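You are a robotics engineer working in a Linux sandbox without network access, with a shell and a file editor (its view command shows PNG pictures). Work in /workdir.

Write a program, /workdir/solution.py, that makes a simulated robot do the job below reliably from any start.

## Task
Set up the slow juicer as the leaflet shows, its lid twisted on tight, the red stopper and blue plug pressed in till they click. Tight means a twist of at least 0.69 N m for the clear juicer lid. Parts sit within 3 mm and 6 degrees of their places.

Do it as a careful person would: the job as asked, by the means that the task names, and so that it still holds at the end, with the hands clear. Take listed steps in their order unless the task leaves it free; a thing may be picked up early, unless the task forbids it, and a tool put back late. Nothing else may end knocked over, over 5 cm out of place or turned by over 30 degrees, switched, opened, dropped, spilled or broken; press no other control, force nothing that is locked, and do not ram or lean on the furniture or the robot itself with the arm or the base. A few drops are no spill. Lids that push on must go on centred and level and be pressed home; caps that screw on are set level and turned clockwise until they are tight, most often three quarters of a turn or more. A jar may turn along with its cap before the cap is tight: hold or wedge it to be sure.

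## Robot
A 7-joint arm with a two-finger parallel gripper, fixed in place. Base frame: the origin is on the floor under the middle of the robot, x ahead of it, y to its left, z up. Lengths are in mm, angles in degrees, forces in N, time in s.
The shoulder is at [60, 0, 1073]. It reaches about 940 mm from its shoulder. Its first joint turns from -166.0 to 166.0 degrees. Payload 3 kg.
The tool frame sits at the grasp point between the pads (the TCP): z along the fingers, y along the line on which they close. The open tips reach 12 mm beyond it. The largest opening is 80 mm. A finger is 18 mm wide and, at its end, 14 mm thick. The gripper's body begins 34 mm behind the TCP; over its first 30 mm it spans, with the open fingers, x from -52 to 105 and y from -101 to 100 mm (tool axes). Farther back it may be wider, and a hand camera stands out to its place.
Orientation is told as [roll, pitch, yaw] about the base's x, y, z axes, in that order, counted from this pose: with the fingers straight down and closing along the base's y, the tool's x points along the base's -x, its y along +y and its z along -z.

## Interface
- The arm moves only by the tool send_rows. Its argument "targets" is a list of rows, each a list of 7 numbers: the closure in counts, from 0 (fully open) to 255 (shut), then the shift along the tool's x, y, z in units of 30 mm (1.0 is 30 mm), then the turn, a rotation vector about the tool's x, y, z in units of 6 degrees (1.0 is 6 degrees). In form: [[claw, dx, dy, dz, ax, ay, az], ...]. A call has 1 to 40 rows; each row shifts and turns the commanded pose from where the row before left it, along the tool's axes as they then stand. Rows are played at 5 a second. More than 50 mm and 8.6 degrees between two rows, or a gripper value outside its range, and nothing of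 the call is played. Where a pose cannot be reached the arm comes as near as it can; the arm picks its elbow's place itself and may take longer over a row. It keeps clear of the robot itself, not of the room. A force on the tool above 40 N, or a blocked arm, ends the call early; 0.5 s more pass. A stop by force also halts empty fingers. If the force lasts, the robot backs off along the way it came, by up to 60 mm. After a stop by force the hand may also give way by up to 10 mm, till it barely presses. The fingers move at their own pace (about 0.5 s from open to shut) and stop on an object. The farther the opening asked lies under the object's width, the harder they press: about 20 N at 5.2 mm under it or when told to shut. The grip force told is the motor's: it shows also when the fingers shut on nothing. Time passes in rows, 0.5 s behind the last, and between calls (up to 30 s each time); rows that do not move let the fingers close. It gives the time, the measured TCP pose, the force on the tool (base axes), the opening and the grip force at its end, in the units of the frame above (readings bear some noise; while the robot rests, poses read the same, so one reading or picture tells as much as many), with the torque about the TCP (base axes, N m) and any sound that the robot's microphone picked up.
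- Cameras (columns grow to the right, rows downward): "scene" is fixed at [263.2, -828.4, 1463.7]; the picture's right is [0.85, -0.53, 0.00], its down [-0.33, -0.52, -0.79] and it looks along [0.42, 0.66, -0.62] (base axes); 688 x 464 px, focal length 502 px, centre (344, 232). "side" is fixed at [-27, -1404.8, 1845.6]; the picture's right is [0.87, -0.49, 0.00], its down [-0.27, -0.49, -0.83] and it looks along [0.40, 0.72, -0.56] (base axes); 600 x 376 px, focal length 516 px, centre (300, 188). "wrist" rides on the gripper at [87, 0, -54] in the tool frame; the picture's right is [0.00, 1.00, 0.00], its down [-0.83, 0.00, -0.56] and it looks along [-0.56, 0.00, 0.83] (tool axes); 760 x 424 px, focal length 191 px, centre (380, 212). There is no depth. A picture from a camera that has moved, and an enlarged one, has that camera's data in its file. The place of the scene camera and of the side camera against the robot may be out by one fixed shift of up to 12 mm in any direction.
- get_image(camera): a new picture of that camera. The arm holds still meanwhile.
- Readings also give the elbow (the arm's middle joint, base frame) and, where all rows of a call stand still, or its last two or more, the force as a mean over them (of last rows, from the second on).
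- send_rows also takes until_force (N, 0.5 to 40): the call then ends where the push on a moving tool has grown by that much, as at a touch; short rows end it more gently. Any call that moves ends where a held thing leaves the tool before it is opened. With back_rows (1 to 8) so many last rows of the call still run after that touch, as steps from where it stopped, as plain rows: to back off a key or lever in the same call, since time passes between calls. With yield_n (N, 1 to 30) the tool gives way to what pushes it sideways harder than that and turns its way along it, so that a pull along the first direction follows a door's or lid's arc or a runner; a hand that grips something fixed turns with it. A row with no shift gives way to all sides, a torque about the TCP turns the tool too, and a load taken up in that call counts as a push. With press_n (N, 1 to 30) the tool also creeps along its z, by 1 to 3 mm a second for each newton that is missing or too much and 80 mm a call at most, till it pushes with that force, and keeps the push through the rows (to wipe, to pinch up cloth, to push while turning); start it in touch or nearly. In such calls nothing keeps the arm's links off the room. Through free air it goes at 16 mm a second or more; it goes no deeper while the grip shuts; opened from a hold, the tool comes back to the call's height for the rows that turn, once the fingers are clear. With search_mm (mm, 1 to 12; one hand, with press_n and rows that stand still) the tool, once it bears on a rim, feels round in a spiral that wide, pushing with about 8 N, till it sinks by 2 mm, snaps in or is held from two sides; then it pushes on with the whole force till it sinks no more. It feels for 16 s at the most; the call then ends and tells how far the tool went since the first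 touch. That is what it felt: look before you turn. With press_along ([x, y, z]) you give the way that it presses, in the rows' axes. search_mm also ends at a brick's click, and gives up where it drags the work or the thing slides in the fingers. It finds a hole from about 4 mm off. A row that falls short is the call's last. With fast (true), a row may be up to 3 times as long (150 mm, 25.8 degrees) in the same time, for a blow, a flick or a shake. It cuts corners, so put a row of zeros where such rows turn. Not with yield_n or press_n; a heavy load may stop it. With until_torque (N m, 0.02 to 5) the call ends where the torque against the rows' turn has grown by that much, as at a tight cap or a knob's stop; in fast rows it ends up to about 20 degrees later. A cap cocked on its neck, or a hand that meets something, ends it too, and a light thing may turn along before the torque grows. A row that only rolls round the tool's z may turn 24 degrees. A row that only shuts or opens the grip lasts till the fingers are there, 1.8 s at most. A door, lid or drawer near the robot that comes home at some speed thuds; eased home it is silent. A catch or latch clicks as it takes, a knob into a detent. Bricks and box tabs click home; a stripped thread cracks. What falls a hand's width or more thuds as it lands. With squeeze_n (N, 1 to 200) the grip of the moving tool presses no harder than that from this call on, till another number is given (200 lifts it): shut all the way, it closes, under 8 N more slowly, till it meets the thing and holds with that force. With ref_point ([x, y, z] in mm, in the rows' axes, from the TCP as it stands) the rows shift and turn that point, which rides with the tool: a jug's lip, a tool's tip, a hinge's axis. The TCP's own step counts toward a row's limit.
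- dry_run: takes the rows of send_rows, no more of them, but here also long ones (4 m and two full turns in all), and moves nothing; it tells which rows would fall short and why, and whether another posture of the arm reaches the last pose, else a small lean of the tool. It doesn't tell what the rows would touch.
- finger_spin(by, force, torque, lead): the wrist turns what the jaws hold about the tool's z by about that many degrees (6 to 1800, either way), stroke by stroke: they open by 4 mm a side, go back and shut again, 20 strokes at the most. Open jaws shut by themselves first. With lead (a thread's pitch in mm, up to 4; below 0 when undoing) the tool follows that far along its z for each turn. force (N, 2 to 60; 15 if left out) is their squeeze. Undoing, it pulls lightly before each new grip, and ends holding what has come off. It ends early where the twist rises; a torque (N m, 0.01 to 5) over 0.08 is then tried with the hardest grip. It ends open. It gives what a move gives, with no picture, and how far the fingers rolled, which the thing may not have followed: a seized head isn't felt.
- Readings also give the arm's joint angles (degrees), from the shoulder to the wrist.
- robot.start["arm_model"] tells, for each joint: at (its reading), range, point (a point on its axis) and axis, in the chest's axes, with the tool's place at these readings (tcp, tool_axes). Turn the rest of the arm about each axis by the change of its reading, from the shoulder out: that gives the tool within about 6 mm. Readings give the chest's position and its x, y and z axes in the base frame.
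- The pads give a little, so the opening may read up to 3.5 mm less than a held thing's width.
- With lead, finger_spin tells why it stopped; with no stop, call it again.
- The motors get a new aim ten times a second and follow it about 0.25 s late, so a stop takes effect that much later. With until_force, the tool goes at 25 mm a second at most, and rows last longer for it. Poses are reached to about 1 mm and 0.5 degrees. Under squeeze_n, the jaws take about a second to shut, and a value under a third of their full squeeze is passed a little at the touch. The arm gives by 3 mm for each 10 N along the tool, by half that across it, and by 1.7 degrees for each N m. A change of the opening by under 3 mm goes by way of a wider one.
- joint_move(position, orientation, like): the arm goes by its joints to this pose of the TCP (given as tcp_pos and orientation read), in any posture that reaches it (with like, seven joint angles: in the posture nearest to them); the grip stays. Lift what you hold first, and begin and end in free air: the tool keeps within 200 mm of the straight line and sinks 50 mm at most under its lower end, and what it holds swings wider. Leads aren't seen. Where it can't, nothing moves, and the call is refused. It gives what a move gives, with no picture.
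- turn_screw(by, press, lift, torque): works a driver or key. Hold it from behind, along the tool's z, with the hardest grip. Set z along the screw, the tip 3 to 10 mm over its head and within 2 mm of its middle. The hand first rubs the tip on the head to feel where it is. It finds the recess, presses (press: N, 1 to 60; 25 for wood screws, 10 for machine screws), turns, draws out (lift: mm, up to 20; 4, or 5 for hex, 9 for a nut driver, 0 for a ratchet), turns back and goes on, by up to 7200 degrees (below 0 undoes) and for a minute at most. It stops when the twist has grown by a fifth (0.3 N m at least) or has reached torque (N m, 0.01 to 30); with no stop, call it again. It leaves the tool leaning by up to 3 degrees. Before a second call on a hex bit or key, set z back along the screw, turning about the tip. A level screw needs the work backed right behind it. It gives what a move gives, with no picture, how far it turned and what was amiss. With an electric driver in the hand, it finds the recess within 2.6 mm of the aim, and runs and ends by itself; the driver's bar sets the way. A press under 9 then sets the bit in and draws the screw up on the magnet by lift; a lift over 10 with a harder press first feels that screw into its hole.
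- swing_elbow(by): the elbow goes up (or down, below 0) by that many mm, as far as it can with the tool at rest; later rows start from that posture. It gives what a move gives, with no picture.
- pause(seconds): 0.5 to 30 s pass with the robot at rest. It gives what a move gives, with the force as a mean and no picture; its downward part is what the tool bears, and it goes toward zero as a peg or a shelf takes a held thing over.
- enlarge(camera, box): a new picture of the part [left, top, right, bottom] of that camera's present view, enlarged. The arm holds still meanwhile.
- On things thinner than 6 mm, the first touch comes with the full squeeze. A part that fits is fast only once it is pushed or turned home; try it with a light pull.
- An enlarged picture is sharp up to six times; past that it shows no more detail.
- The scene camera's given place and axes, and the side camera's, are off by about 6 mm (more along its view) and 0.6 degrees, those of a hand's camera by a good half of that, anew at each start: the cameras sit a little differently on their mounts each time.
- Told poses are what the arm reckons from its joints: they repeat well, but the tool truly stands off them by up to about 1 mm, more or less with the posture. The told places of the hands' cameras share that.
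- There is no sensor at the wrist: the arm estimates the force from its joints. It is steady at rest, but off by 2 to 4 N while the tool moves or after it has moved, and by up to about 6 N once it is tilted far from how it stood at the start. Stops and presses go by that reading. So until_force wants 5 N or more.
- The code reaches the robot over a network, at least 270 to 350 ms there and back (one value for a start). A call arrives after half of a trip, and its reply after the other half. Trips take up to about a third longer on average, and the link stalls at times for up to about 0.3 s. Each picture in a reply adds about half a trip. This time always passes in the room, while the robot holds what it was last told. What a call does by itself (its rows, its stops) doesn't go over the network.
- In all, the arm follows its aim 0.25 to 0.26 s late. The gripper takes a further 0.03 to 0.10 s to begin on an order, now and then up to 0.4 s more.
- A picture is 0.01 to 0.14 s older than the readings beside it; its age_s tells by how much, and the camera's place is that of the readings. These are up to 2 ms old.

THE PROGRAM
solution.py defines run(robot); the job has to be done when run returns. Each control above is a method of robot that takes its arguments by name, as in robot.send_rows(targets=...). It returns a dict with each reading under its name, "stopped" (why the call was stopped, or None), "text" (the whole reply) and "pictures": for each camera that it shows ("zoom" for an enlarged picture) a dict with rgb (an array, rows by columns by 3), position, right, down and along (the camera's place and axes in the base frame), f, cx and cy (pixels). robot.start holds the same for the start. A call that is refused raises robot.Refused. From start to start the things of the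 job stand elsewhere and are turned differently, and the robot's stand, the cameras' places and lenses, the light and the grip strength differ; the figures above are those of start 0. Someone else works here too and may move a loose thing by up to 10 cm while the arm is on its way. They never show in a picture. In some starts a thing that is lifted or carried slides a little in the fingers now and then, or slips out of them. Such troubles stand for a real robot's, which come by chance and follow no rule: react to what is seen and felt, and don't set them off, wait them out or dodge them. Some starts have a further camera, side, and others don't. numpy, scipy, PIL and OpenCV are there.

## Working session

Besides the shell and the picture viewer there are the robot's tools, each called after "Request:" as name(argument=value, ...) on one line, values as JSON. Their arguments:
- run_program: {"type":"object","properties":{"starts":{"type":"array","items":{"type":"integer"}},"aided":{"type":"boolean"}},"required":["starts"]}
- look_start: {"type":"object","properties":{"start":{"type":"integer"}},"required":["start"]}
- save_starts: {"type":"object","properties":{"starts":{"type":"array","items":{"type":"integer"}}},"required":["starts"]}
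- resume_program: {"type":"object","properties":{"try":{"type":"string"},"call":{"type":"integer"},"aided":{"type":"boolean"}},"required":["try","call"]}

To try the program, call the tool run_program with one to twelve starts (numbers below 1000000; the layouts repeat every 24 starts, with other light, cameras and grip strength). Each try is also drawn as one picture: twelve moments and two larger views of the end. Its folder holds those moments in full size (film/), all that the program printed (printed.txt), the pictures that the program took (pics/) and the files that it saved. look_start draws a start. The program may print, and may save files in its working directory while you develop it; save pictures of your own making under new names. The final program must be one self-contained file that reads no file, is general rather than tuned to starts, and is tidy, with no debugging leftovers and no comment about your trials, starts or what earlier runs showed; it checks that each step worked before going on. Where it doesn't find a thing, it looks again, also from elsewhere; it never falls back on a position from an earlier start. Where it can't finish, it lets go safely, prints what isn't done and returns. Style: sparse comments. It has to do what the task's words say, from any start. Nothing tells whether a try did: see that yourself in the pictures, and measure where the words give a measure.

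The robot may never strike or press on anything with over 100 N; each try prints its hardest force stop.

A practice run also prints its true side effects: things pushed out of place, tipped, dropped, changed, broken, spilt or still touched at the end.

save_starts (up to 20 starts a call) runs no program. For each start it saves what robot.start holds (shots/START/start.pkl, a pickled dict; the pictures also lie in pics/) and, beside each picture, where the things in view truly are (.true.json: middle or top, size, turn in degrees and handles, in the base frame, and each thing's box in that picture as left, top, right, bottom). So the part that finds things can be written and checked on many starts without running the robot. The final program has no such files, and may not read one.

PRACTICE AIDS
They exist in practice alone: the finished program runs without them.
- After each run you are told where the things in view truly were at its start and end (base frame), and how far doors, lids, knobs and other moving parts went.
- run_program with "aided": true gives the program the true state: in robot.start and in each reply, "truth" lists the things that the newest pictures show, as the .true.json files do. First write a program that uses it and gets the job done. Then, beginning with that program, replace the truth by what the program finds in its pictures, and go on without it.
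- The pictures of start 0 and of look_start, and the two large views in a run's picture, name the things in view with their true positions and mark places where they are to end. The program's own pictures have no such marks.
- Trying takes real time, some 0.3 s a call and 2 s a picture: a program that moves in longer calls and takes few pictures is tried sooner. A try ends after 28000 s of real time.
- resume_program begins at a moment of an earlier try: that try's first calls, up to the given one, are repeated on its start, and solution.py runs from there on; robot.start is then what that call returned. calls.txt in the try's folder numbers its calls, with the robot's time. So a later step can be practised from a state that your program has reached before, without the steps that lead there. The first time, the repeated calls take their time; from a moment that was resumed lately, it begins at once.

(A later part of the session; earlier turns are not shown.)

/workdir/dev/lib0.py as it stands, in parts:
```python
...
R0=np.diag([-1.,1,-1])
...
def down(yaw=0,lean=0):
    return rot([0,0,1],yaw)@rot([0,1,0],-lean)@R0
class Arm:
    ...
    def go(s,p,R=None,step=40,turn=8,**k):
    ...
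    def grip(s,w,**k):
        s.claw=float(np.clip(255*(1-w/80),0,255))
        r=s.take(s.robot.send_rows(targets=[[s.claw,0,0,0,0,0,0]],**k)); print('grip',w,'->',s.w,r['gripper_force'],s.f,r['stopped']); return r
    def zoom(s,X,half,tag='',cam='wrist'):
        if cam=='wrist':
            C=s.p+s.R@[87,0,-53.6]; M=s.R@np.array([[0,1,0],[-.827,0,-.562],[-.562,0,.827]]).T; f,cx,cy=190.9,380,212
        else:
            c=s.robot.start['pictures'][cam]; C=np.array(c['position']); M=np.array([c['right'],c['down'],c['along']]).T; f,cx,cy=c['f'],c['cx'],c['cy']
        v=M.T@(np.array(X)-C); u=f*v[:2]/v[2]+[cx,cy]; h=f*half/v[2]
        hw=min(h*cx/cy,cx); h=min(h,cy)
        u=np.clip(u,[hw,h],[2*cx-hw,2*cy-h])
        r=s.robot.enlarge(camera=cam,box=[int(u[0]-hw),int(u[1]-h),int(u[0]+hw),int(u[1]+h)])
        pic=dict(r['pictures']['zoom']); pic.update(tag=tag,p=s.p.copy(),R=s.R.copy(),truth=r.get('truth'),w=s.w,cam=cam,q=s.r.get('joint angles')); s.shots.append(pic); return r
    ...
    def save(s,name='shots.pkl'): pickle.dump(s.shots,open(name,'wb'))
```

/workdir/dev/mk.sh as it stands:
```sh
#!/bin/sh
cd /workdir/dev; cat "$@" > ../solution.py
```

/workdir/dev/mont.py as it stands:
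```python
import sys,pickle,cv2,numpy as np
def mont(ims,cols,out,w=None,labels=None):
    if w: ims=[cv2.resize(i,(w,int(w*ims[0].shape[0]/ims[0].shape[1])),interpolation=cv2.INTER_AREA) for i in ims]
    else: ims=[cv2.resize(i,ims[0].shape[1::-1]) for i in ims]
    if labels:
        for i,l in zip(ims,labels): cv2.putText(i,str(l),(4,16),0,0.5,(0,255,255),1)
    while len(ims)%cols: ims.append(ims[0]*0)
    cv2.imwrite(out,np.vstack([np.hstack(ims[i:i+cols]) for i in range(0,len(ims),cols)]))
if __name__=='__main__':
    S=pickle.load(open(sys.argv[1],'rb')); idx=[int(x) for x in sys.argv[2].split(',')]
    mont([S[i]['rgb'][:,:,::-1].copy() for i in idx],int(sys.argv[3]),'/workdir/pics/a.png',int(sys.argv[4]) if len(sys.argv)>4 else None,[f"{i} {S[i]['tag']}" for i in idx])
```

View /workdir/pics/a.png

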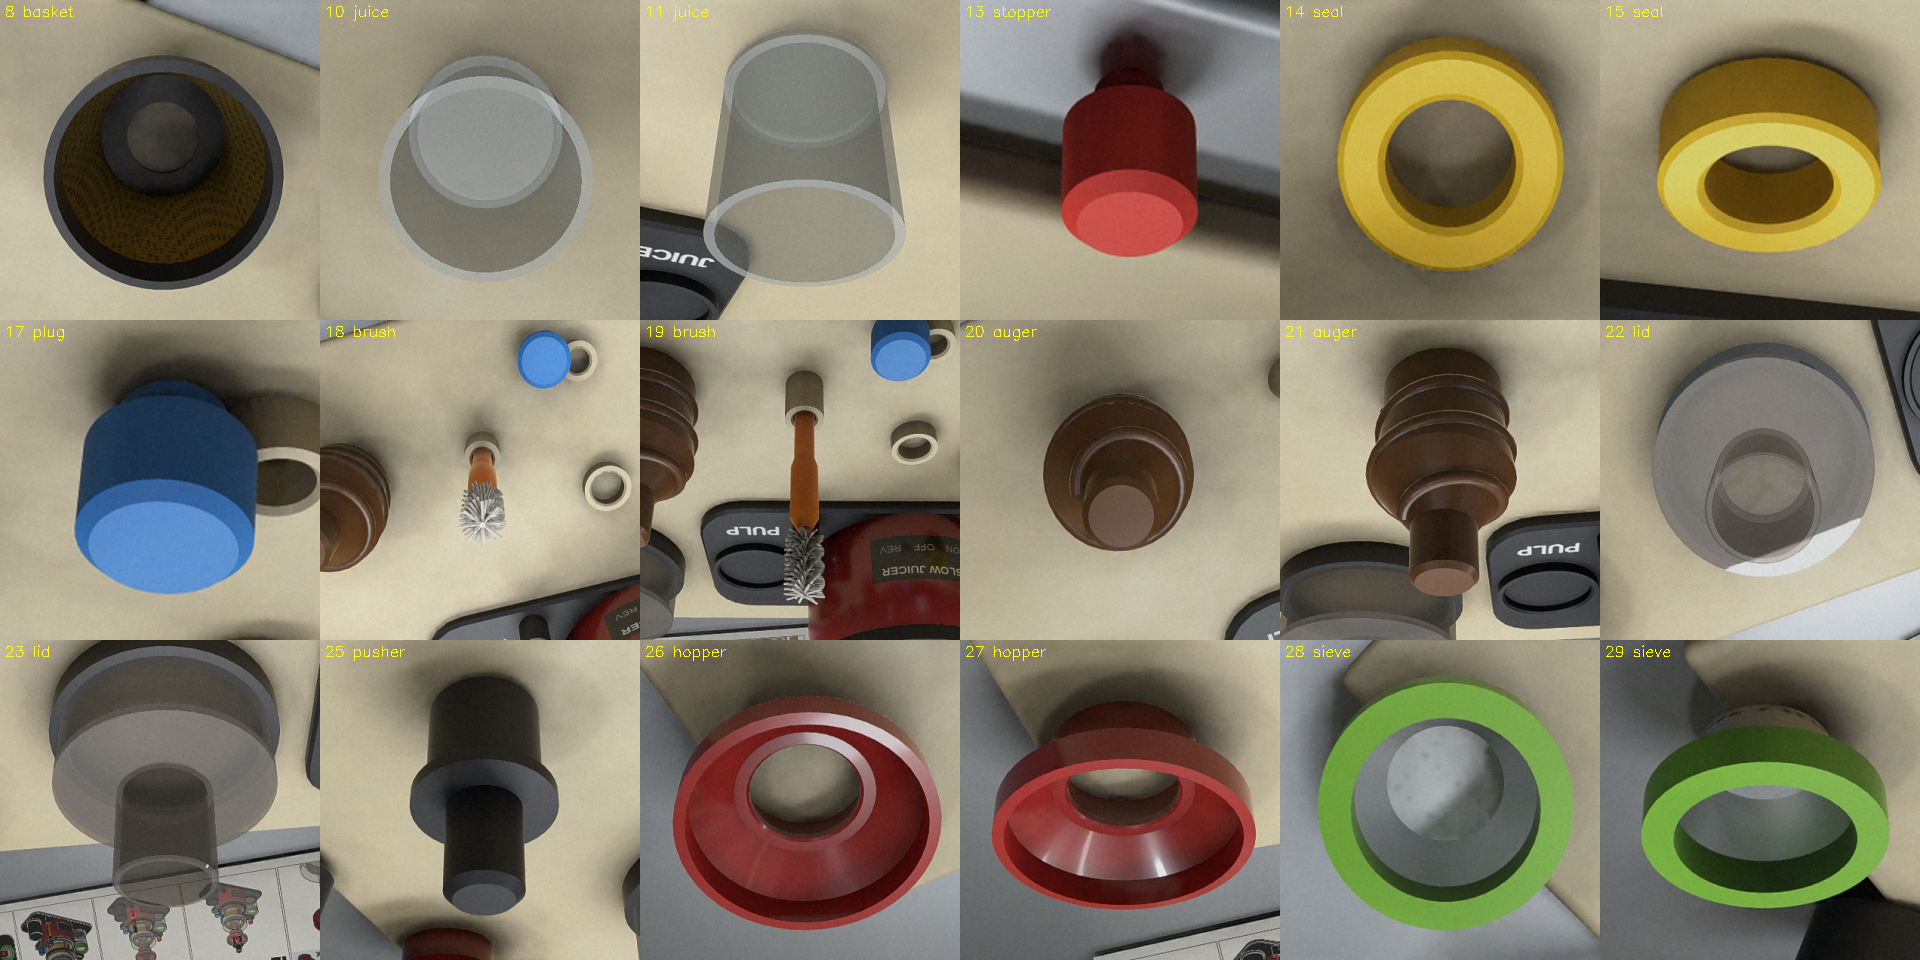

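```bash
cd /workdir/dev; cat > a_geom.py <<'E'
"""Sets up the slow juicer: finds each part with the hand camera, fits it, and checks its seat."""
import cv2
import numpy as np
from scipy.spatial.transform import Rotation

EX, EY, EZ = np.eye(3)
TABLE, BOARD = 750.0, 762.0


# ---------------------------------------------------------------- geometry

def norm(v):
    return np.linalg.norm(v, axis=-1)


def unit(v):
    v = np.asarray(v, float)
    return v / np.maximum(norm(v), 1e-9)[..., None]


def frame(rot=None, pos=(0, 0, 0)):
    pose = np.eye(4)
    if rot is not None:
        pose[:3, :3] = rot
    pose[:3, 3] = pos
    return pose


def shift(x=0.0, y=0.0, z=0.0):
    return frame(None, (x, y, z))


def turn(axis, degrees):
    return frame(Rotation.from_rotvec(unit(axis) * np.radians(degrees)).as_matrix())


def inv(pose):
    return np.linalg.inv(pose)


def apply(pose, points):
    return np.asarray(points, float) @ pose[:3, :3].T + pose[:3, 3]


def moved(pose, offset):
    return shift(*offset) @ pose


def twisted(pose, twist, pivot):
    """The pose after a shift twist[:3] and a turn twist[3:] (radians) about a point."""
    rot = Rotation.from_rotvec(twist[3:]).as_matrix()
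    return frame(rot, pivot + twist[:3] - rot @ pivot) @ pose


def swing(a, b):
    """The shortest turn that takes direction a to direction b."""
    axis = np.cross(a, b)
    return turn(axis if norm(axis) > 1e-9 else EX, angle(a, b))


def angle(a, b):
    return float(np.degrees(np.arccos(np.clip(unit(a) @ unit(b), -1, 1))))


def turn_between(a, b):
    return float(np.degrees(Rotation.from_matrix(a[:3, :3].T @ b[:3, :3]).magnitude()))


def heading(v):
    return float(np.degrees(np.arctan2(v[1], v[0])))


def wrap(degrees, period=360):
    return (degrees + period / 2) % period - period / 2


def ring(radius, count, z=0.0):
    a = (np.arange(count) + 0.5) * 2 * np.pi / count
    return np.c_[radius * np.cos(a), radius * np.sin(a), np.full(count, z)]


E
cat > b_shape.py <<'E'
# ---------------------------------------------------------------- solids

class Lathe:
    """A body of revolution; the outline (r, z) is closed and runs outward along the bottom first."""

    def __init__(self, colour, outline, at=(0, 0), blunt=()):
        self.colour, self.at = colour, np.array([*at, 0.0])
        self.solid = colour not in ("clear", "smoke")
        self.a = np.array(outline, float)
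        self.b = np.roll(self.a, -1, 0)
        self.along = unit(self.b - self.a)
        self.length = norm(self.b - self.a)
        self.out = np.c_[self.along[:, 1], -self.along[:, 0]]
        self.faces = np.flatnonzero(self.a[:, 0] + self.b[:, 0] > 0)
        self.corners = [i for i in range(len(self.a)) if self.a[i, 0] > 0 and i not in blunt]

    def creases(self, step):
        """Points, tangents, outward normals and numbers of the circular edges."""
        for i in self.corners:
            r, z = self.a[i]
            radial = ring(1, int(np.clip(2 * np.pi * r / step, 10, 90)))
            nr, nz = unit(self.out[i] + self.out[i - 1])
            yield self.at + r * radial + z * EZ, np.cross(EZ, radial), nr * radial + nz * EZ, i

    def outlines(self, eye, step):
        eye = eye - self.at
        for i in self.faces:
            (nr, nz), (r, z) = self.out[i], self.a[i]
            count = int(self.length[i] / step + 0.4)
            cos = (nr * r - nz * (eye[2] - z)) / (nr * norm(eye[:2]) + 1e-9)
            if nr < 0.1 or abs(cos) > 0.98 or not count:
                continue
            rz = self.a[i] + np.outer((np.arange(count) + 0.5) / count, self.b[i] - self.a[i])
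            for side in (-1, 1):
                phi = np.arctan2(eye[1], eye[0]) + side * np.arccos(cos)
                basis = np.array([[np.cos(phi), np.sin(phi), 0], EZ])
                both = np.tile([self.along[i] @ basis, self.out[i] @ basis], (count, 1, 1))
                yield self.at + rz @ basis, both[:, 0], both[:, 1], -1 - i

    def skin(self, step):
        for i in self.faces:
            count = max(1, int(self.length[i] / step + 0.5))
            for s in (np.arange(count) + 0.5) / count:
                r, z = self.a[i] + s * (self.b[i] - self.a[i])
                radial = ring(1, max(3, int(2 * np.pi * r / step)))
                yield self.at + r * radial + z * EZ, self.out[i, 0] * radial + self.out[i, 1] * EZ

    def hides(self, points, eye):
        p, d, f = points - self.at, eye - points, self.faces
        nr, nz = self.out[f].T
        k = (self.out[f] * self.a[f]).sum(1) - p[:, 2:] * nz
        m = d[:, 2:] * nz
        qa = nr ** 2 * (d[:, :2] ** 2).sum(1)[:, None] - m ** 2
        qb = nr ** 2 * (p[:, :2] * d[:, :2]).sum(1)[:, None] + k * m
        qc = nr ** 2 * (p[:, :2] ** 2).sum(1)[:, None] - k ** 2
        root = np.sqrt(np.maximum(qb ** 2 - qa * qc, 0))
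        hit = np.zeros(len(p), bool)
        for sign in (-1, 1):
            t = (sign * root - qb) / np.where(np.abs(qa) < 1e-9, 1e-9, qa)
            dr = np.hypot(p[:, :1] + t * d[:, :1], p[:, 1:2] + t * d[:, 1:2]) - self.a[f, 0]
            dz = p[:, 2:] + t * d[:, 2:] - self.a[f, 1]
            s = dr * self.along[f, 0] + dz * self.along[f, 1]
            on = (np.abs(dr * nr + dz * nz) < 0.02) & (s >= 0) & (s <= self.length[f])
            hit |= (on & (t > 0) & (t < 1)).any(1)
        return hit

    def distance(self, points):
        p = points - self.at
        r, z = np.hypot(p[:, :1], p[:, 1:2]), p[:, 2:]
        f = self.faces
        dr, dz = r - self.a[f, 0], z - self.a[f, 1]
        s = np.clip(dr * self.along[f, 0] + dz * self.along[f, 1], 0, self.length[f])
        gap = np.hypot(dr - s * self.along[f, 0], dz - s * self.along[f, 1]).min(1)
        spans = (z > self.a[f, 1]) != (z > self.b[f, 1])
        outside_of = (dr * self.along[f, 1] - dz * self.along[f, 0]) * self.along[f, 1] < 0
        return np.where((spans & outside_of).sum(1) % 2, -gap, gap)


class Block:
    """A box; only a box with sharp edges lends them to a fit."""

    def __init__(self, colour, low, high, pose=None, sharp=False):
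        self.colour, self.sharp, self.solid = colour, sharp, True
        self.half = np.abs(np.subtract(high, low)) / 2
        self.pose = (np.eye(4) if pose is None else pose) @ shift(*np.add(low, high) / 2)
        self.back = inv(self.pose)

    def creases(self, step):
        for axis in range(3 if self.sharp else 0):
            count = int(2 * self.half[axis] / step)
            for signs in ((1, 1), (1, -1), (-1, 1), (-1, -1)):
                out = np.tile(np.insert(signs, axis, 0), (count, 1))
                p = out * self.half
                p[:, axis] = ((np.arange(count) + 0.5) / max(count, 1) * 2 - 1) * self.half[axis]
                rot = self.pose[:3, :3]
                yield apply(self.pose, p), np.tile(rot[:, axis], (count, 1)), unit(out) @ rot.T, axis

    def outlines(self, eye, step):
        return ()

    def skin(self, step):
        counts = np.maximum(1, 2 * self.half / step + 0.5).astype(int)
        for axis in range(3):
            for side in (-1, 1):
                ticks = [(np.arange(n) + 0.5) / n * 2 - 1 for n in counts]
                ticks[axis] = [side]
                p = np.stack(np.meshgrid(*ticks), -1).reshape(-1, 3) * self.half
                yield apply(self.pose, p), np.tile(side * self.pose[:3, axis], (len(p), 1))

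    def hides(self, points, eye):
        p = apply(self.back, points)
        d = apply(self.back, eye) - p + 1e-9
        t0, t1 = (-self.half - p) / d, (self.half - p) / d
        return np.maximum(np.minimum(t0, t1).max(1), 0) < np.minimum(np.maximum(t0, t1).min(1), 1)

    def distance(self, points):
        q = np.abs(apply(self.back, points)) - self.half
        return norm(np.maximum(q, 0)) + np.minimum(q.max(1), 0)


class Wire:
    """A thin edge along a path, such as a rib or the outline of a plate."""
    solid, colour = False, None

    def __init__(self, path):
        self.path = np.array(path, float)

    def creases(self, step):
        run = np.r_[0, np.cumsum(norm(np.diff(self.path, axis=0)))]
        s = np.arange(step / 2, run[-1], step)
        p, q = (np.stack([np.interp(s + ds, run, c) for c in self.path.T], 1) for ds in (0, 0.1))
        yield p, unit(q - p), np.tile(EZ, (len(p), 1)), 0

    def outlines(self, eye, step):
        return ()

    def skin(self, step):
        return ()

    def distance(self, points):
        return np.full(len(points), np.inf)


class Shape:
    """A rigid thing made of solids, with its origin at the middle of its foot."""

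    def __init__(self, *solids, period=0, step=None):
        self.solids, self.period = solids, period
        cloud = np.vstack([p for s in solids for p, _ in s.skin(6)] + [c[0] for s in solids for c in s.creases(6)])
        self.height, self.radius = cloud[:, 2].max(), norm(cloud[:, :2]).max()
        self.middle = self.height / 2 * EZ
        self.size = norm(cloud - self.middle).max()
        self.step = step or min(self.size / 9, 6)
        self.fixed = [(k, c) for k, s in enumerate(solids) for c in s.creases(self.step)]
        patches = [(p, n, s.colour) for s in solids for p, n in s.skin(1.5 * self.step)]
        self.skin = np.vstack([p for p, _, _ in patches])
        self.normals = np.vstack([n for _, n, _ in patches])
        self.colours = np.concatenate([[c] * len(p) for p, _, c in patches])
        self.cloud = np.vstack([self.skin] + [c[0] for _, c in self.fixed])

    def hides(self, points, eye):
        hidden = np.zeros(len(points), bool)
        for solid in self.solids:
            if solid.solid:
                hidden |= solid.hides(points, eye)
        return hidden

    def edges(self, eye):
        """Points and tangents of the edges seen from a point, and which edge each lies on."""
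        parts = self.fixed + [(k, c) for k, s in enumerate(self.solids) for c in s.outlines(eye, self.step)]
        points, tangents, normals = (np.vstack([c[i] for _, c in parts]) for i in range(3))
        ids = np.concatenate([np.full(len(c[0]), 100 * k + 50 + c[3]) for k, c in parts])
        seen = ~self.hides(points + 0.25 * normals, eye)
        return points[seen], tangents[seen], ids[seen]

    def patches(self, eye):
        """Points of the surface seen from a point, their colours and how squarely they face it."""
        facing = (unit(eye - self.skin) * self.normals).sum(1)
        index = np.flatnonzero(facing > 0.25)
        index = index[~self.hides(self.skin[index] + 0.25 * self.normals[index], eye)]
        return self.skin[index], self.colours[index], facing[index]

    def distance(self, points):
        return np.min([s.distance(points) for s in self.solids], axis=0)


E
cat > c_models.py <<'E'
# ---------------------------------------------------------------- the parts

def tube(colour, inner, outer, low, high, at=(0, 0)):
    return Lathe(colour, [(inner, low), (outer, low), (outer, high), (inner, high)], at)


def beaker(colour):
    return Shape(Lathe(colour, [(0, 0), (29, 0), (29, 58), (26, 58), (26, 3), (0, 3)]))


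def plug(colour, stem, head):
    return Shape(Lathe(colour, [(0, 0), (stem, 0), (stem, 8), (head, 8), (head, 22), (head - 2, 24), (0, 24)]))


def plate_outline(x, y, r, z):
    corners = [(x - r, y - r), (r - x, y - r), (r - x, r - y), (x - r, r - y)]
    path = [(cx + r * np.cos(a), cy + r * np.sin(a), z) for k, (cx, cy) in enumerate(corners)
            for a in np.radians(np.linspace(90 * k, 90 * k + 90, 7))]
    return Wire(path + path[:1])


SHAPES = {
    "juice beaker": beaker("clear"),
    "pulp beaker": beaker("black"),
    "sieve": Shape(tube("green", 22, 29.5, 18, 28),
                   Lathe("steel", [(0, 0), (17, 0), (23, 18), (22, 18), (16, 1), (0, 1)])),
    "drum": Shape(Lathe("smoke", [(9, 0), (55, 0), (55, 56), (52, 56), (52, 5), (9, 5)]),
                  Block("black", (-103, -10, 20), (-55, 10, 36)), tube("black", 5, 9, 36, 44, (-88, 0)),
                  Block("grey", (55, -18, 20), (103, 18, 38)), tube("grey", 8, 12, 38, 46, (88, 0)), period=360),
    "stopper": plug("red", 5, 9),
    "plug": plug("blue", 8, 12),
    "seal": Shape(Lathe("yellow", [(10, 0), (16, 0), (17, 1), (17, 11), (16, 12), (10, 12), (9, 11), (9, 1)])),
    "wiper": Shape(tube("white", 40, 46, 0, 5), tube("white", 44.5, 50, 54, 64), period=180),
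    "strainer": Shape(tube("black", 39.5, 43.5, 62, 76), tube("black", 18, 32, 0, 5),
                      Lathe("gold", [(30, 5), (32, 5), (42, 62), (40, 62)])),
    "auger": Shape(Lathe("brown", [(0, 0), (22, 0), (26, 45), (12, 62), (12, 84), (10, 86), (0, 86)])),
    "lid": Shape(tube("black", 56, 59.5, 0, 12),
                 Lathe("smoke", [(52, 12), (55, 12), (55, 46), (22, 46), (22, 96), (19, 96), (19, 43), (52, 43)])),
    "hopper": Shape(Lathe("red", [(23, 0), (27, 0), (27, 16), (46, 32), (46, 42), (42, 42), (42, 33), (25, 17),
                                  (20, 17), (20, 12), (23, 12)])),
    "pusher": Shape(Lathe("black", [(0, 0), (19, 0), (19, 40), (25, 40), (25, 44), (12, 44), (12, 76), (10, 78), (0, 78)])),
    "brush": Shape(Lathe("orange", [(0, 0), (4, 0), (4, 42), (5.5, 48), (5.5, 74), (3, 78), (0, 78)]),
                   Lathe("bristle", [(0, 78), (7, 78), (7, 113), (0, 113)], blunt=(1, 2)), step=3),
}
BASE = Shape(Lathe("black", [(0, 80), (61, 80), (61, 90), (56, 90), (56, 84), (0, 84)]),
             Lathe("red", [(0, 8), (66, 8), (66, 45), (61, 80), (0, 80)], blunt=(2,)),
             Lathe("black", [(0, 84), (8, 84), (8, 100), (0, 100)]),
             Lathe("steel", [(0, 84), (3.5, 84), (3.5, 90), (0, 90)], (0, 30)),
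             tube("black", 30, 33, 8, 13, (-101, 0)), tube("black", 30, 33, 8, 13, (101, 0)),
             tube("black", 5, 9, 8, 36, (66, -54)),
             plate_outline(137.5, 67.5, 25, 8), period=360)


E
cat > d_view.py <<'E'
# ---------------------------------------------------------------- pictures

class View:
    """One picture with its camera, prepared for edge and colour look-ups."""

    def __init__(self, picture, tool=None, mount=None):
        self.rgb, self.f, self.tool = np.ascontiguousarray(picture["rgb"]), picture["f"], tool
        self.centre = np.array([picture["cx"], picture["cy"]]) - 0.5
        axes = np.array([picture["right"], picture["down"], picture["along"]], float).T
        self.pose = frame(axes, picture["position"]) if tool is None else tool @ mount
        self.limit = np.array(self.rgb.shape[1::-1]) - 1
        self.screens = []
        tone = cv2.GaussianBlur(np.sqrt(self.rgb.astype(np.float32) + 12), (0, 0), 1.0)
        gx, gy = cv2.Scharr(tone, -1, 1, 0) / 32, cv2.Scharr(tone, -1, 0, 1) / 32
        tensor = np.dstack([(gx * gx).sum(2), (gx * gy).sum(2), (gy * gy).sum(2)])
        noise = np.quantile(tensor[::3, ::3, 0] + tensor[::3, ::3, 2], 0.3)
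        self.tensor = tensor / np.float32(max(noise, 2e-4))

    @property
    def eye(self):
        return self.pose[:3, 3]

    def project(self, points):
        q = (points - self.eye) @ self.pose[:3, :3]
        depth = np.maximum(q[..., 2], 1e-3)
        return self.centre + self.f * q[..., :2] / depth[..., None], depth

    def inside(self, pixels, margin=2):
        return ((pixels > margin) & (pixels < self.limit - margin)).all(-1)

    def unscreened(self, points):
        free = np.ones(len(points), bool)
        for shape, pose in self.screens:
            back = inv(pose)
            free &= ~shape.hides(apply(back, points), apply(back, self.eye))
        return free

    def edges(self, shape, pose):
        """The shape's visible edge points: place, pixel, normal in the picture, pixels per mm of shift."""
        points, tangents, ids = shape.edges(apply(inv(pose), self.eye))
        points, tangents = apply(pose, points), tangents @ pose[:3, :3].T
        pixels, depth = self.project(points)
        run = self.project(points + 0.1 * tangents)[0] - pixels
        keep = self.inside(pixels) & (norm(run) * depth / self.f > 0.02) & self.unscreened(points)
        points, pixels, depth, normals = points[keep], pixels[keep], depth[keep], unit(run[keep, ::-1] * [-1, 1])
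        slope = np.c_[normals * self.f, -((pixels - self.centre) * normals).sum(1)] / depth[:, None]
        return points, pixels, normals, slope @ self.pose[:3, :3].T, ids[keep]

    def crossings(self, pixels, normals, reach):
        """Strength (0 to 1) and exact offset of the picture's edges along each normal."""
        steps = np.arange(-reach - 1, reach + 2)
        at = (pixels[:, None] + steps[:, None] * normals[:, None]).astype(np.float32)
        xx, xy, yy = np.moveaxis(cv2.remap(self.tensor, at, None, cv2.INTER_LINEAR), 2, 0)
        nx, ny = normals[:, :1], normals[:, 1:]
        across = np.maximum(xx * nx * nx + 2 * xy * nx * ny + yy * ny * ny, 0)
        g = np.sqrt(across)
        low, mid, high = g[:, :-2], g[:, 1:-1], g[:, 2:]
        power = np.maximum(across - 6 * (xx + yy - across), 0)[:, 1:-1]
        strength = np.where((mid > low) & (mid >= high), power / (power + 16), 0)
        return strength, steps[1:-1] + np.clip(0.5 * (low - high) / np.minimum(low + high - 2 * mid, -1e-6), -0.5, 0.5)


class Matches:
    """Candidate picture edges for every model edge point, in mm across the edge."""

    def __init__(self, shape, pose, views, reach, count=4):
        rows = []
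        for number, view in enumerate(views):
            points, pixels, normals, slope, ids = view.edges(shape, pose)
            if len(points) < 6:
                continue
            scale = norm(slope)[:, None]
            strength, offset = view.crossings(pixels, normals, max(3, int(np.ceil(reach * np.median(scale)))))
            offset = offset / scale
            best = np.argsort(-strength * np.exp(-(offset / reach) ** 2), axis=1)[:, :count]
            rows.append((points, slope / scale, np.take_along_axis(offset, best, 1),
                         np.take_along_axis(strength, best, 1), 1 / scale[:, 0], np.full(len(points), number), ids))
        self.count = sum(len(row[0]) for row in rows)
        if rows:
            self.points, self.way, self.offset, self.strength, self.pixel, self.view, self.ids = map(
                np.concatenate, zip(*rows))

    def jacobian(self, pivot):
        return np.c_[self.way, np.cross(self.points - pivot, self.way)]

    def nearest(self, travel, width):
        """Weight and remaining gap of each point's likeliest edge after it has travelled so far."""
        gap = self.offset - travel[:, None]
        weight = self.strength * np.exp(-0.5 * (gap / np.maximum(width, 0.8 * self.pixel)[:, None]) ** 2)
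        best = weight.argmax(1)[:, None]
        return np.take_along_axis(weight, best, 1)[:, 0], np.take_along_axis(gap, best, 1)[:, 0]

    def solve(self, jacobian, stiffness, start, pull, widths):
        """Reweighted least squares; a spring of the given stiffness draws the answer toward pull."""
        x = start
        for width in widths:
            weight, gap = self.nearest(jacobian @ x, width)
            weighted = jacobian.T * (weight / np.maximum(self.pixel, 0.35) ** 2)
            x = x + np.linalg.solve(weighted @ jacobian + stiffness, weighted @ gap + stiffness @ (pull - x))
        return x


E
cat > calib0.py <<'E'
import sys,pickle
for f in ['a_geom','b_shape','c_models','d_view']: exec(open(f'/workdir/dev/{f}.py').read())
np.set_printoptions(precision=2,suppress=True,linewidth=200)
from mont import mont
MOUNT=frame(np.array([[0,1,0],[-.8272,0,-.5619],[-.5619,0,.8272]]).T,(87,0,-53.6))
def draw(v,items,col=(0,255,0),scale=1):
    im=cv2.resize(v.rgb[:,:,::-1],None,fx=scale,fy=scale,interpolation=cv2.INTER_CUBIC)
    for sh,T in items:
        _,px,n,_,_=v.edges(sh,T)
        for p in (px+.5)*scale-.5: cv2.circle(im,(int(p[0]*16),int(p[1]*16)),12,col,-1,cv2.LINE_AA,4)
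    return im
NAMES={'clear juice beaker':'juice beaker','black pulp beaker':'pulp beaker','green froth sieve':'sieve','clear juicing drum':'drum','yellow shaft seal':'seal','white wiper frame':'wiper','gold strainer basket':'strainer','brown auger':'auger','red hopper':'hopper','black pusher':'pusher','orange cleaning brush':'brush','clear juicer lid':'lid','red spout stopper':'stopper','blue pulp plug':'plug'}
E
cat > t2.py <<'E'
from calib0 import *
import json
S=pickle.load(open('../runs/003_start0/shots.pkl','rb'))
th={NAMES[t['name']]:t for t in json.load(open('../shots/0/pics/000_scene.true.json'))['things']}
items=[(BASE,shift(748,-70,762)@turn(EZ,-90))]
for n,t in th.items():
    items.append((SHAPES[n],shift(*t['centre'][:2],t['foot_top_z'][0])@turn(EZ,t['yaw'])))
idx=[0,3,4,5,7,9,23,27]
V=[View(S[i],frame(S[i]['R'],S[i]['p']),MOUNT) for i in idx]
mont([draw(v,items) for v in V],2,'../pics/a.png')
E
python3 t2.py
```

```text
(no output)
```

View /workdir/pics/a.png

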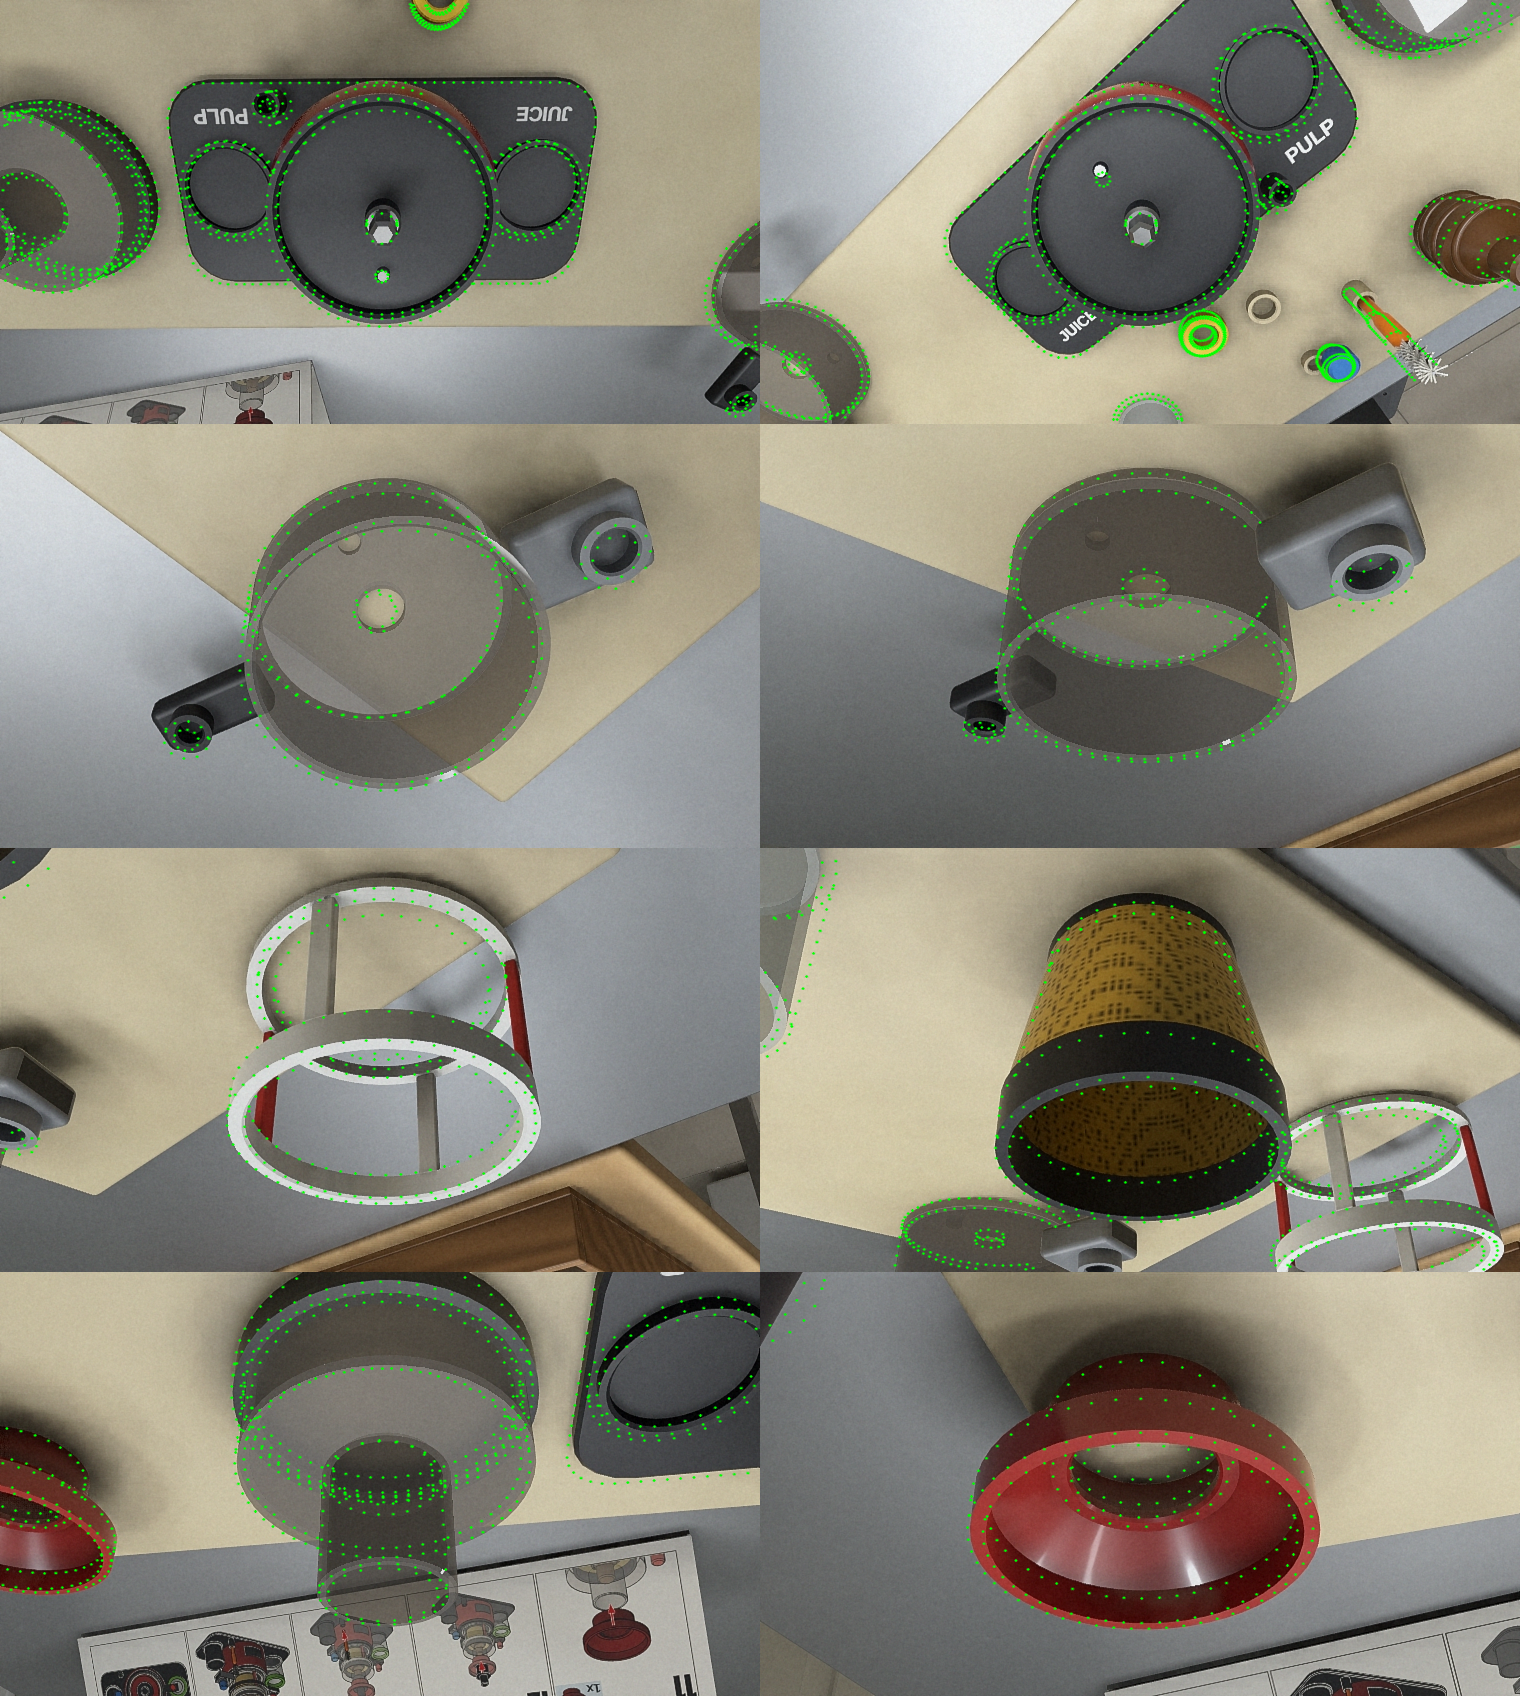

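```bash
cd /workdir/dev; cat > e2.py <<'E'
def run(robot):
    a=Arm(robot); T={t['name'].split()[-1] if 'beaker' not in t['name'] else t['name'].split()[1]:np.array(t['centre']) for t in robot.start['truth']}
    import builtins
    global print
    print=lambda *a,**k: None
    a.go([500,-200,1080],R0)
    for yaw in (-32+0,-32+90,-32-90):
        a.go([520,-250,1000],down(yaw)); a.zoom(a.p+[0,0,100],170,'hand',cam='scene'); a.zoom(a.p+[0,0,15],50,'fing',cam='scene')
    a.go([520,-250,1080],down(58,60)); a.zoom(a.p-a.R[:,2]*60,140,'hand',cam='scene')
    a.go([520,-250,1080],down(-20,0))
    a.grip(30); a.zoom(a.p+[0,0,15],50,'fing',cam='scene'); a.zoom(a.p,45,'fing'); a.grip(80); a.zoom(a.p,45,'fing')
    T['base']=np.array([748,-70,820.])
    for n,h in (('sieve',38),('pulp',50),('pusher',55),('hopper',58),('lid',78),('auger',58),('brush',68),('plug',20),('seal',24),('stopper',20),('juice',48),('basket',65),('frame',70),('drum',85),('base',90)):
        X=T[n]; az=np.degrees(np.arctan2(X[1],X[0]-60))
        for yaw,lean,d in ((az-60,15,240),(az+60,15,240),(az+30,42,300),(az-30,35,300)):
            p,R=a.view(X,d+(30 if n in('brush','drum','lid','base') else 0),yaw,lean)
            p[2]=max(p[2],915)
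            a.go(p,R); a.zoom(X,h,n)
    a.go([600,0,1050],R0)
    a.go(*a.view([980,-230,880],330,-15,35)); a.zoom([980,-230,880],190,'leaf')
    a.save()
E
./mk.sh lib0.py e2.py
```

```text
(no output)
```

Request:
run_program(starts=[0], aided=true)

```text
start 0: the program ran to its end; ended at 196 s after 141 calls; force stops 0; side effects: none; picture: runs/004_start0/film.png
truly, at the start (base frame, mm): clear juice beaker middle [593.0, 52.0, 791.0], turned -90.0 degrees; black pulp beaker middle [660.0, -509.0, 786.0], turned 139.0 degrees; green froth sieve middle [555.0, -488.0, 776.0], turned 4.0 degrees; clear juicing drum middle [818.0, 229.0, 790.0], turned 156.0 degrees; yellow shaft seal middle [634.0, -36.0, 768.0], turned 158.0 degrees; white wiper frame middle [609.0, 342.0, 794.0], turned -111.0 degrees; gold strainer basket middle [572.0, 180.0, 800.0], turned 136.0 degrees; brown auger middle [589.0, -216.0, 805.0], turned -163.0 degrees; red hopper middle [777.0, -459.0, 783.0], turned -60.0 degrees; black pusher middle [598.0, -371.0, 801.0], turned 12.0 degrees; orange cleaning brush middle [588.0, -140.0, 818.0], turned -90.0 degrees; clear juicer lid middle [751.0, -285.0, 810.0], turned -4.0 degrees; red spout stopper middle [502.0, 41.0, 762.0], turned 159.0 degrees; blue pulp plug middle [552.0, -101.0, 774.0], turned 124.0 degrees
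truly, at the end (base frame, mm): clear juice beaker middle [593.0, 52.0, 791.0], turned -90.0 degrees; black pulp beaker middle [660.0, -509.0, 786.0], turned 139.0 degrees; green froth sieve middle [555.0, -488.0, 776.0], turned 4.0 degrees; clear juicing drum middle [818.0, 229.0, 790.0], turned 156.0 degrees; yellow shaft seal middle [634.0, -36.0, 768.0], turned 158.0 degrees; white wiper frame middle [609.0, 342.0, 794.0], turned -111.0 degrees; gold strainer basket middle [572.0, 180.0, 800.0], turned 136.0 degrees; brown auger middle [589.0, -216.0, 805.0], turned -163.0 degrees; red hopper middle [777.0, -459.0, 783.0], turned -60.0 degrees; black pusher middle [598.0, -371.0, 801.0], turned 12.0 degrees; orange cleaning brush middle [588.0, -140.0, 818.0], turned -90.0 degrees; clear juicer lid middle [751.0, -285.0, 810.0], turned -4.0 degrees; red spout stopper middle [502.0, 41.0, 762.0], turned 159.0 degrees; blue pulp plug middle [552.0, -101.0, 774.0], turned 124.0 degrees; juicer motor base middle [748.0, -70.0, 820.0], turned -90.0 degrees; beige prep board middle [688.0, -70.0, 767.0], turned -90.0 degrees
```

```bash
cd /workdir/dev; python3 mont.py ../runs/004_start0/shots.pkl 0,2,4,6,1,3,7,8,9 3 600
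```

```text
(no output)
```

View /workdir/pics/a.png

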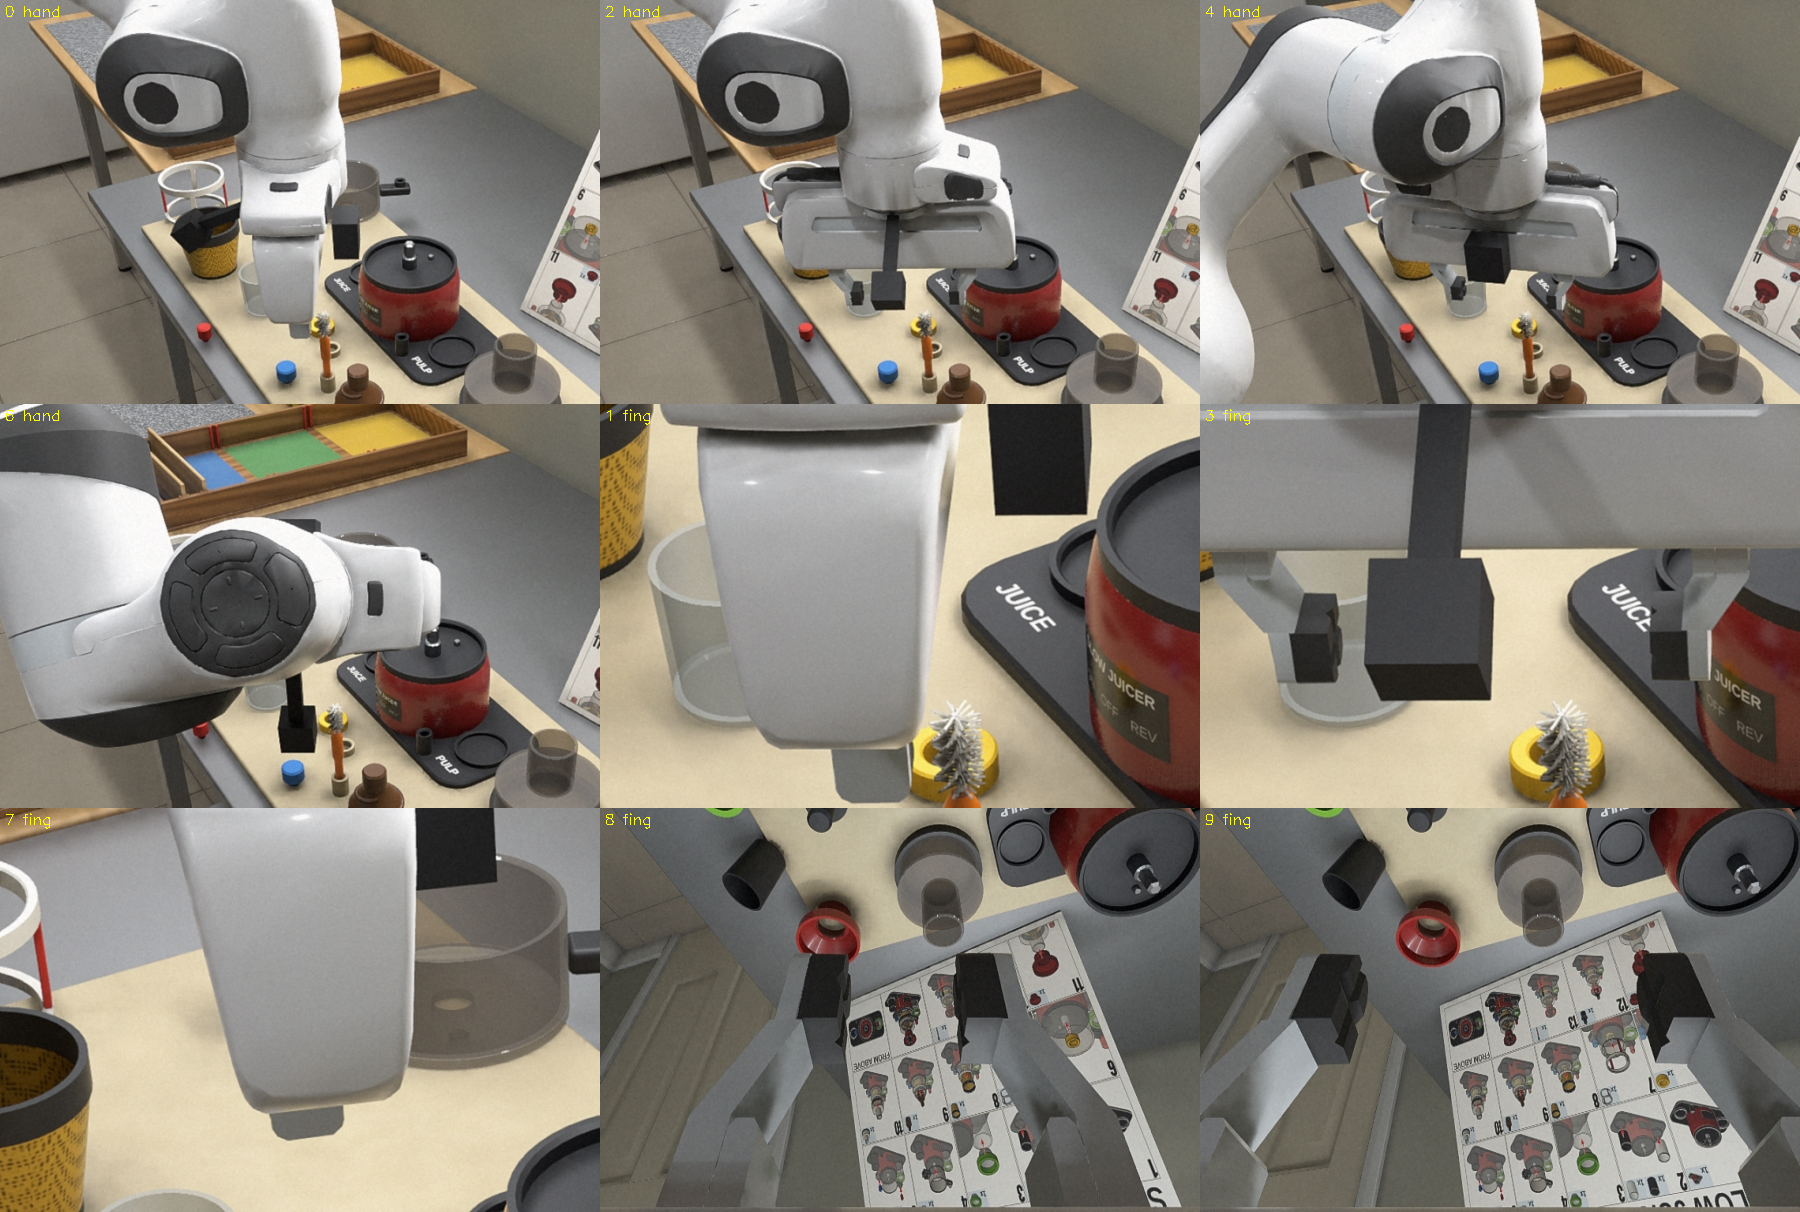

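```bash
cd /workdir/dev; cat > t3.py <<'E'
from calib0 import *
import json
S=pickle.load(open('../runs/003_start0/shots.pkl','rb'))+[s for s in pickle.load(open('../runs/004_start0/shots.pkl','rb')) if s['tag'] not in('hand','fing','leaf')]
th={NAMES[t['name']]:t for t in json.load(open('../shots/0/pics/000_scene.true.json'))['things']}
TAG={'juice':'juice beaker','pulp':'pulp beaker','frame':'wiper','basket':'strainer'}
for s in S: s['tag']=TAG.get(s['tag'],s['tag'])
P={n:shift(*t['centre'][:2],t['foot_top_z'][0])@turn(EZ,t['yaw']) for n,t in th.items()}
P['base']=shift(748,-70,762)@turn(EZ,-90)
def circ(*rz): 
    sh=Shape(Lathe('clear',[(0,0),(.1,0),(0,.1)],blunt=(1,)),*[Wire(np.vstack([ring(r,120,z),ring(r,120,z)[:1]])) for r,z in rz],step=rz[0][0]/12); return sh
K={'juice beaker':circ((29,58),(26,58)),'wiper':circ((50,64)),'strainer':circ((43.5,76)),'hopper':circ((46,42)),'sieve':circ((29.5,28)),'drum':circ((55,56),(52,56))}
mount=MOUNT.copy()
V={n:[View(s,frame(s['R'],s['p']),mount) for s in S if s['tag']==n] for n in P}
names=list(K)
for reach,widths in ((3,(2,1.5,1)),(2,(1.5,1,.7)),(1.5,(.7,.5)),(1,(.5,.4)),(1,(.4,.3))):
    Ms=[];Js=[]
    for k,n in enumerate(names):
        for v in V[n]: v.pose=v.tool@mount
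        m=Matches(K[n],P[n],V[n],reach); J=np.zeros((m.count,6+2*len(names)))
        J[:,6+2*k:8+2*k]=m.way[:,:2]
        for i,v in enumerate(V[n]):
            s=m.view==i; R=v.tool[:3,:3]
            J[s,:3]=-m.way[s]@R; J[s,3:6]=-np.cross(m.points[s]-v.eye,m.way[s])@R
        Ms.append(m);Js.append(J)
    m=Ms[0]
    for a in ('offset','strength','pixel'): setattr(m,a,np.concatenate([getattr(x,a) for x in Ms]))
    J=np.vstack(Js); x=m.solve(J,np.eye(J.shape[1])*.01,np.zeros(J.shape[1]),0,widths)
    mount=twisted(mount,x[:6],mount[:3,3])
    for k,n in enumerate(names): P[n]=moved(P[n],(*x[6+2*k:8+2*k],0))
    w,g=m.nearest(J@x,.5)
    print(mount[:3,3],np.degrees(Rotation.from_matrix(mount[:3,:3]@MOUNT[:3,:3].T).as_rotvec()),w.mean(),np.sqrt((w*g*g).sum()/w.sum()))
for n in names: print(n,P[n][:3,3],th[n]['centre'])
pickle.dump((S,P,mount),open('cal0.pkl','wb'))
E
python3 t3.py
```

```text
[ 86.37   0.58 -51.45] [ 0.1  -0.21  0.13] 0.6588389223490084 0.3129787581880472
[ 86.02   0.43 -50.69] [ 0.06 -0.23  0.2 ] 0.7105893583362326 0.2782915274589419
[ 85.79   0.37 -50.76] [ 0.04 -0.18  0.23] 0.7144939517834181 0.2690514830238041
[ 85.52   0.37 -50.93] [ 0.03 -0.11  0.25] 0.7176174914740845 0.25899480006074027
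[ 85.36   0.36 -51.04] [ 0.03 -0.08  0.25] 0.7178773224892634 0.2565427990039651
juice beaker [592.33  52.43 762.  ] [593.0, 52.0, 791.0]
wiper [608.42 342.6  762.  ] [609.0, 342.0, 794.0]
strainer [571.44 180.59 762.  ] [572.0, 180.0, 800.0]
hopper [ 776.73 -458.09  762.  ] [777.0, -459.0, 783.0]
sieve [ 555.16 -487.18  762.  ] [555.0, -488.0, 776.0]
drum [816.59 229.46 762.  ] [818.0, 229.0, 790.0]
```

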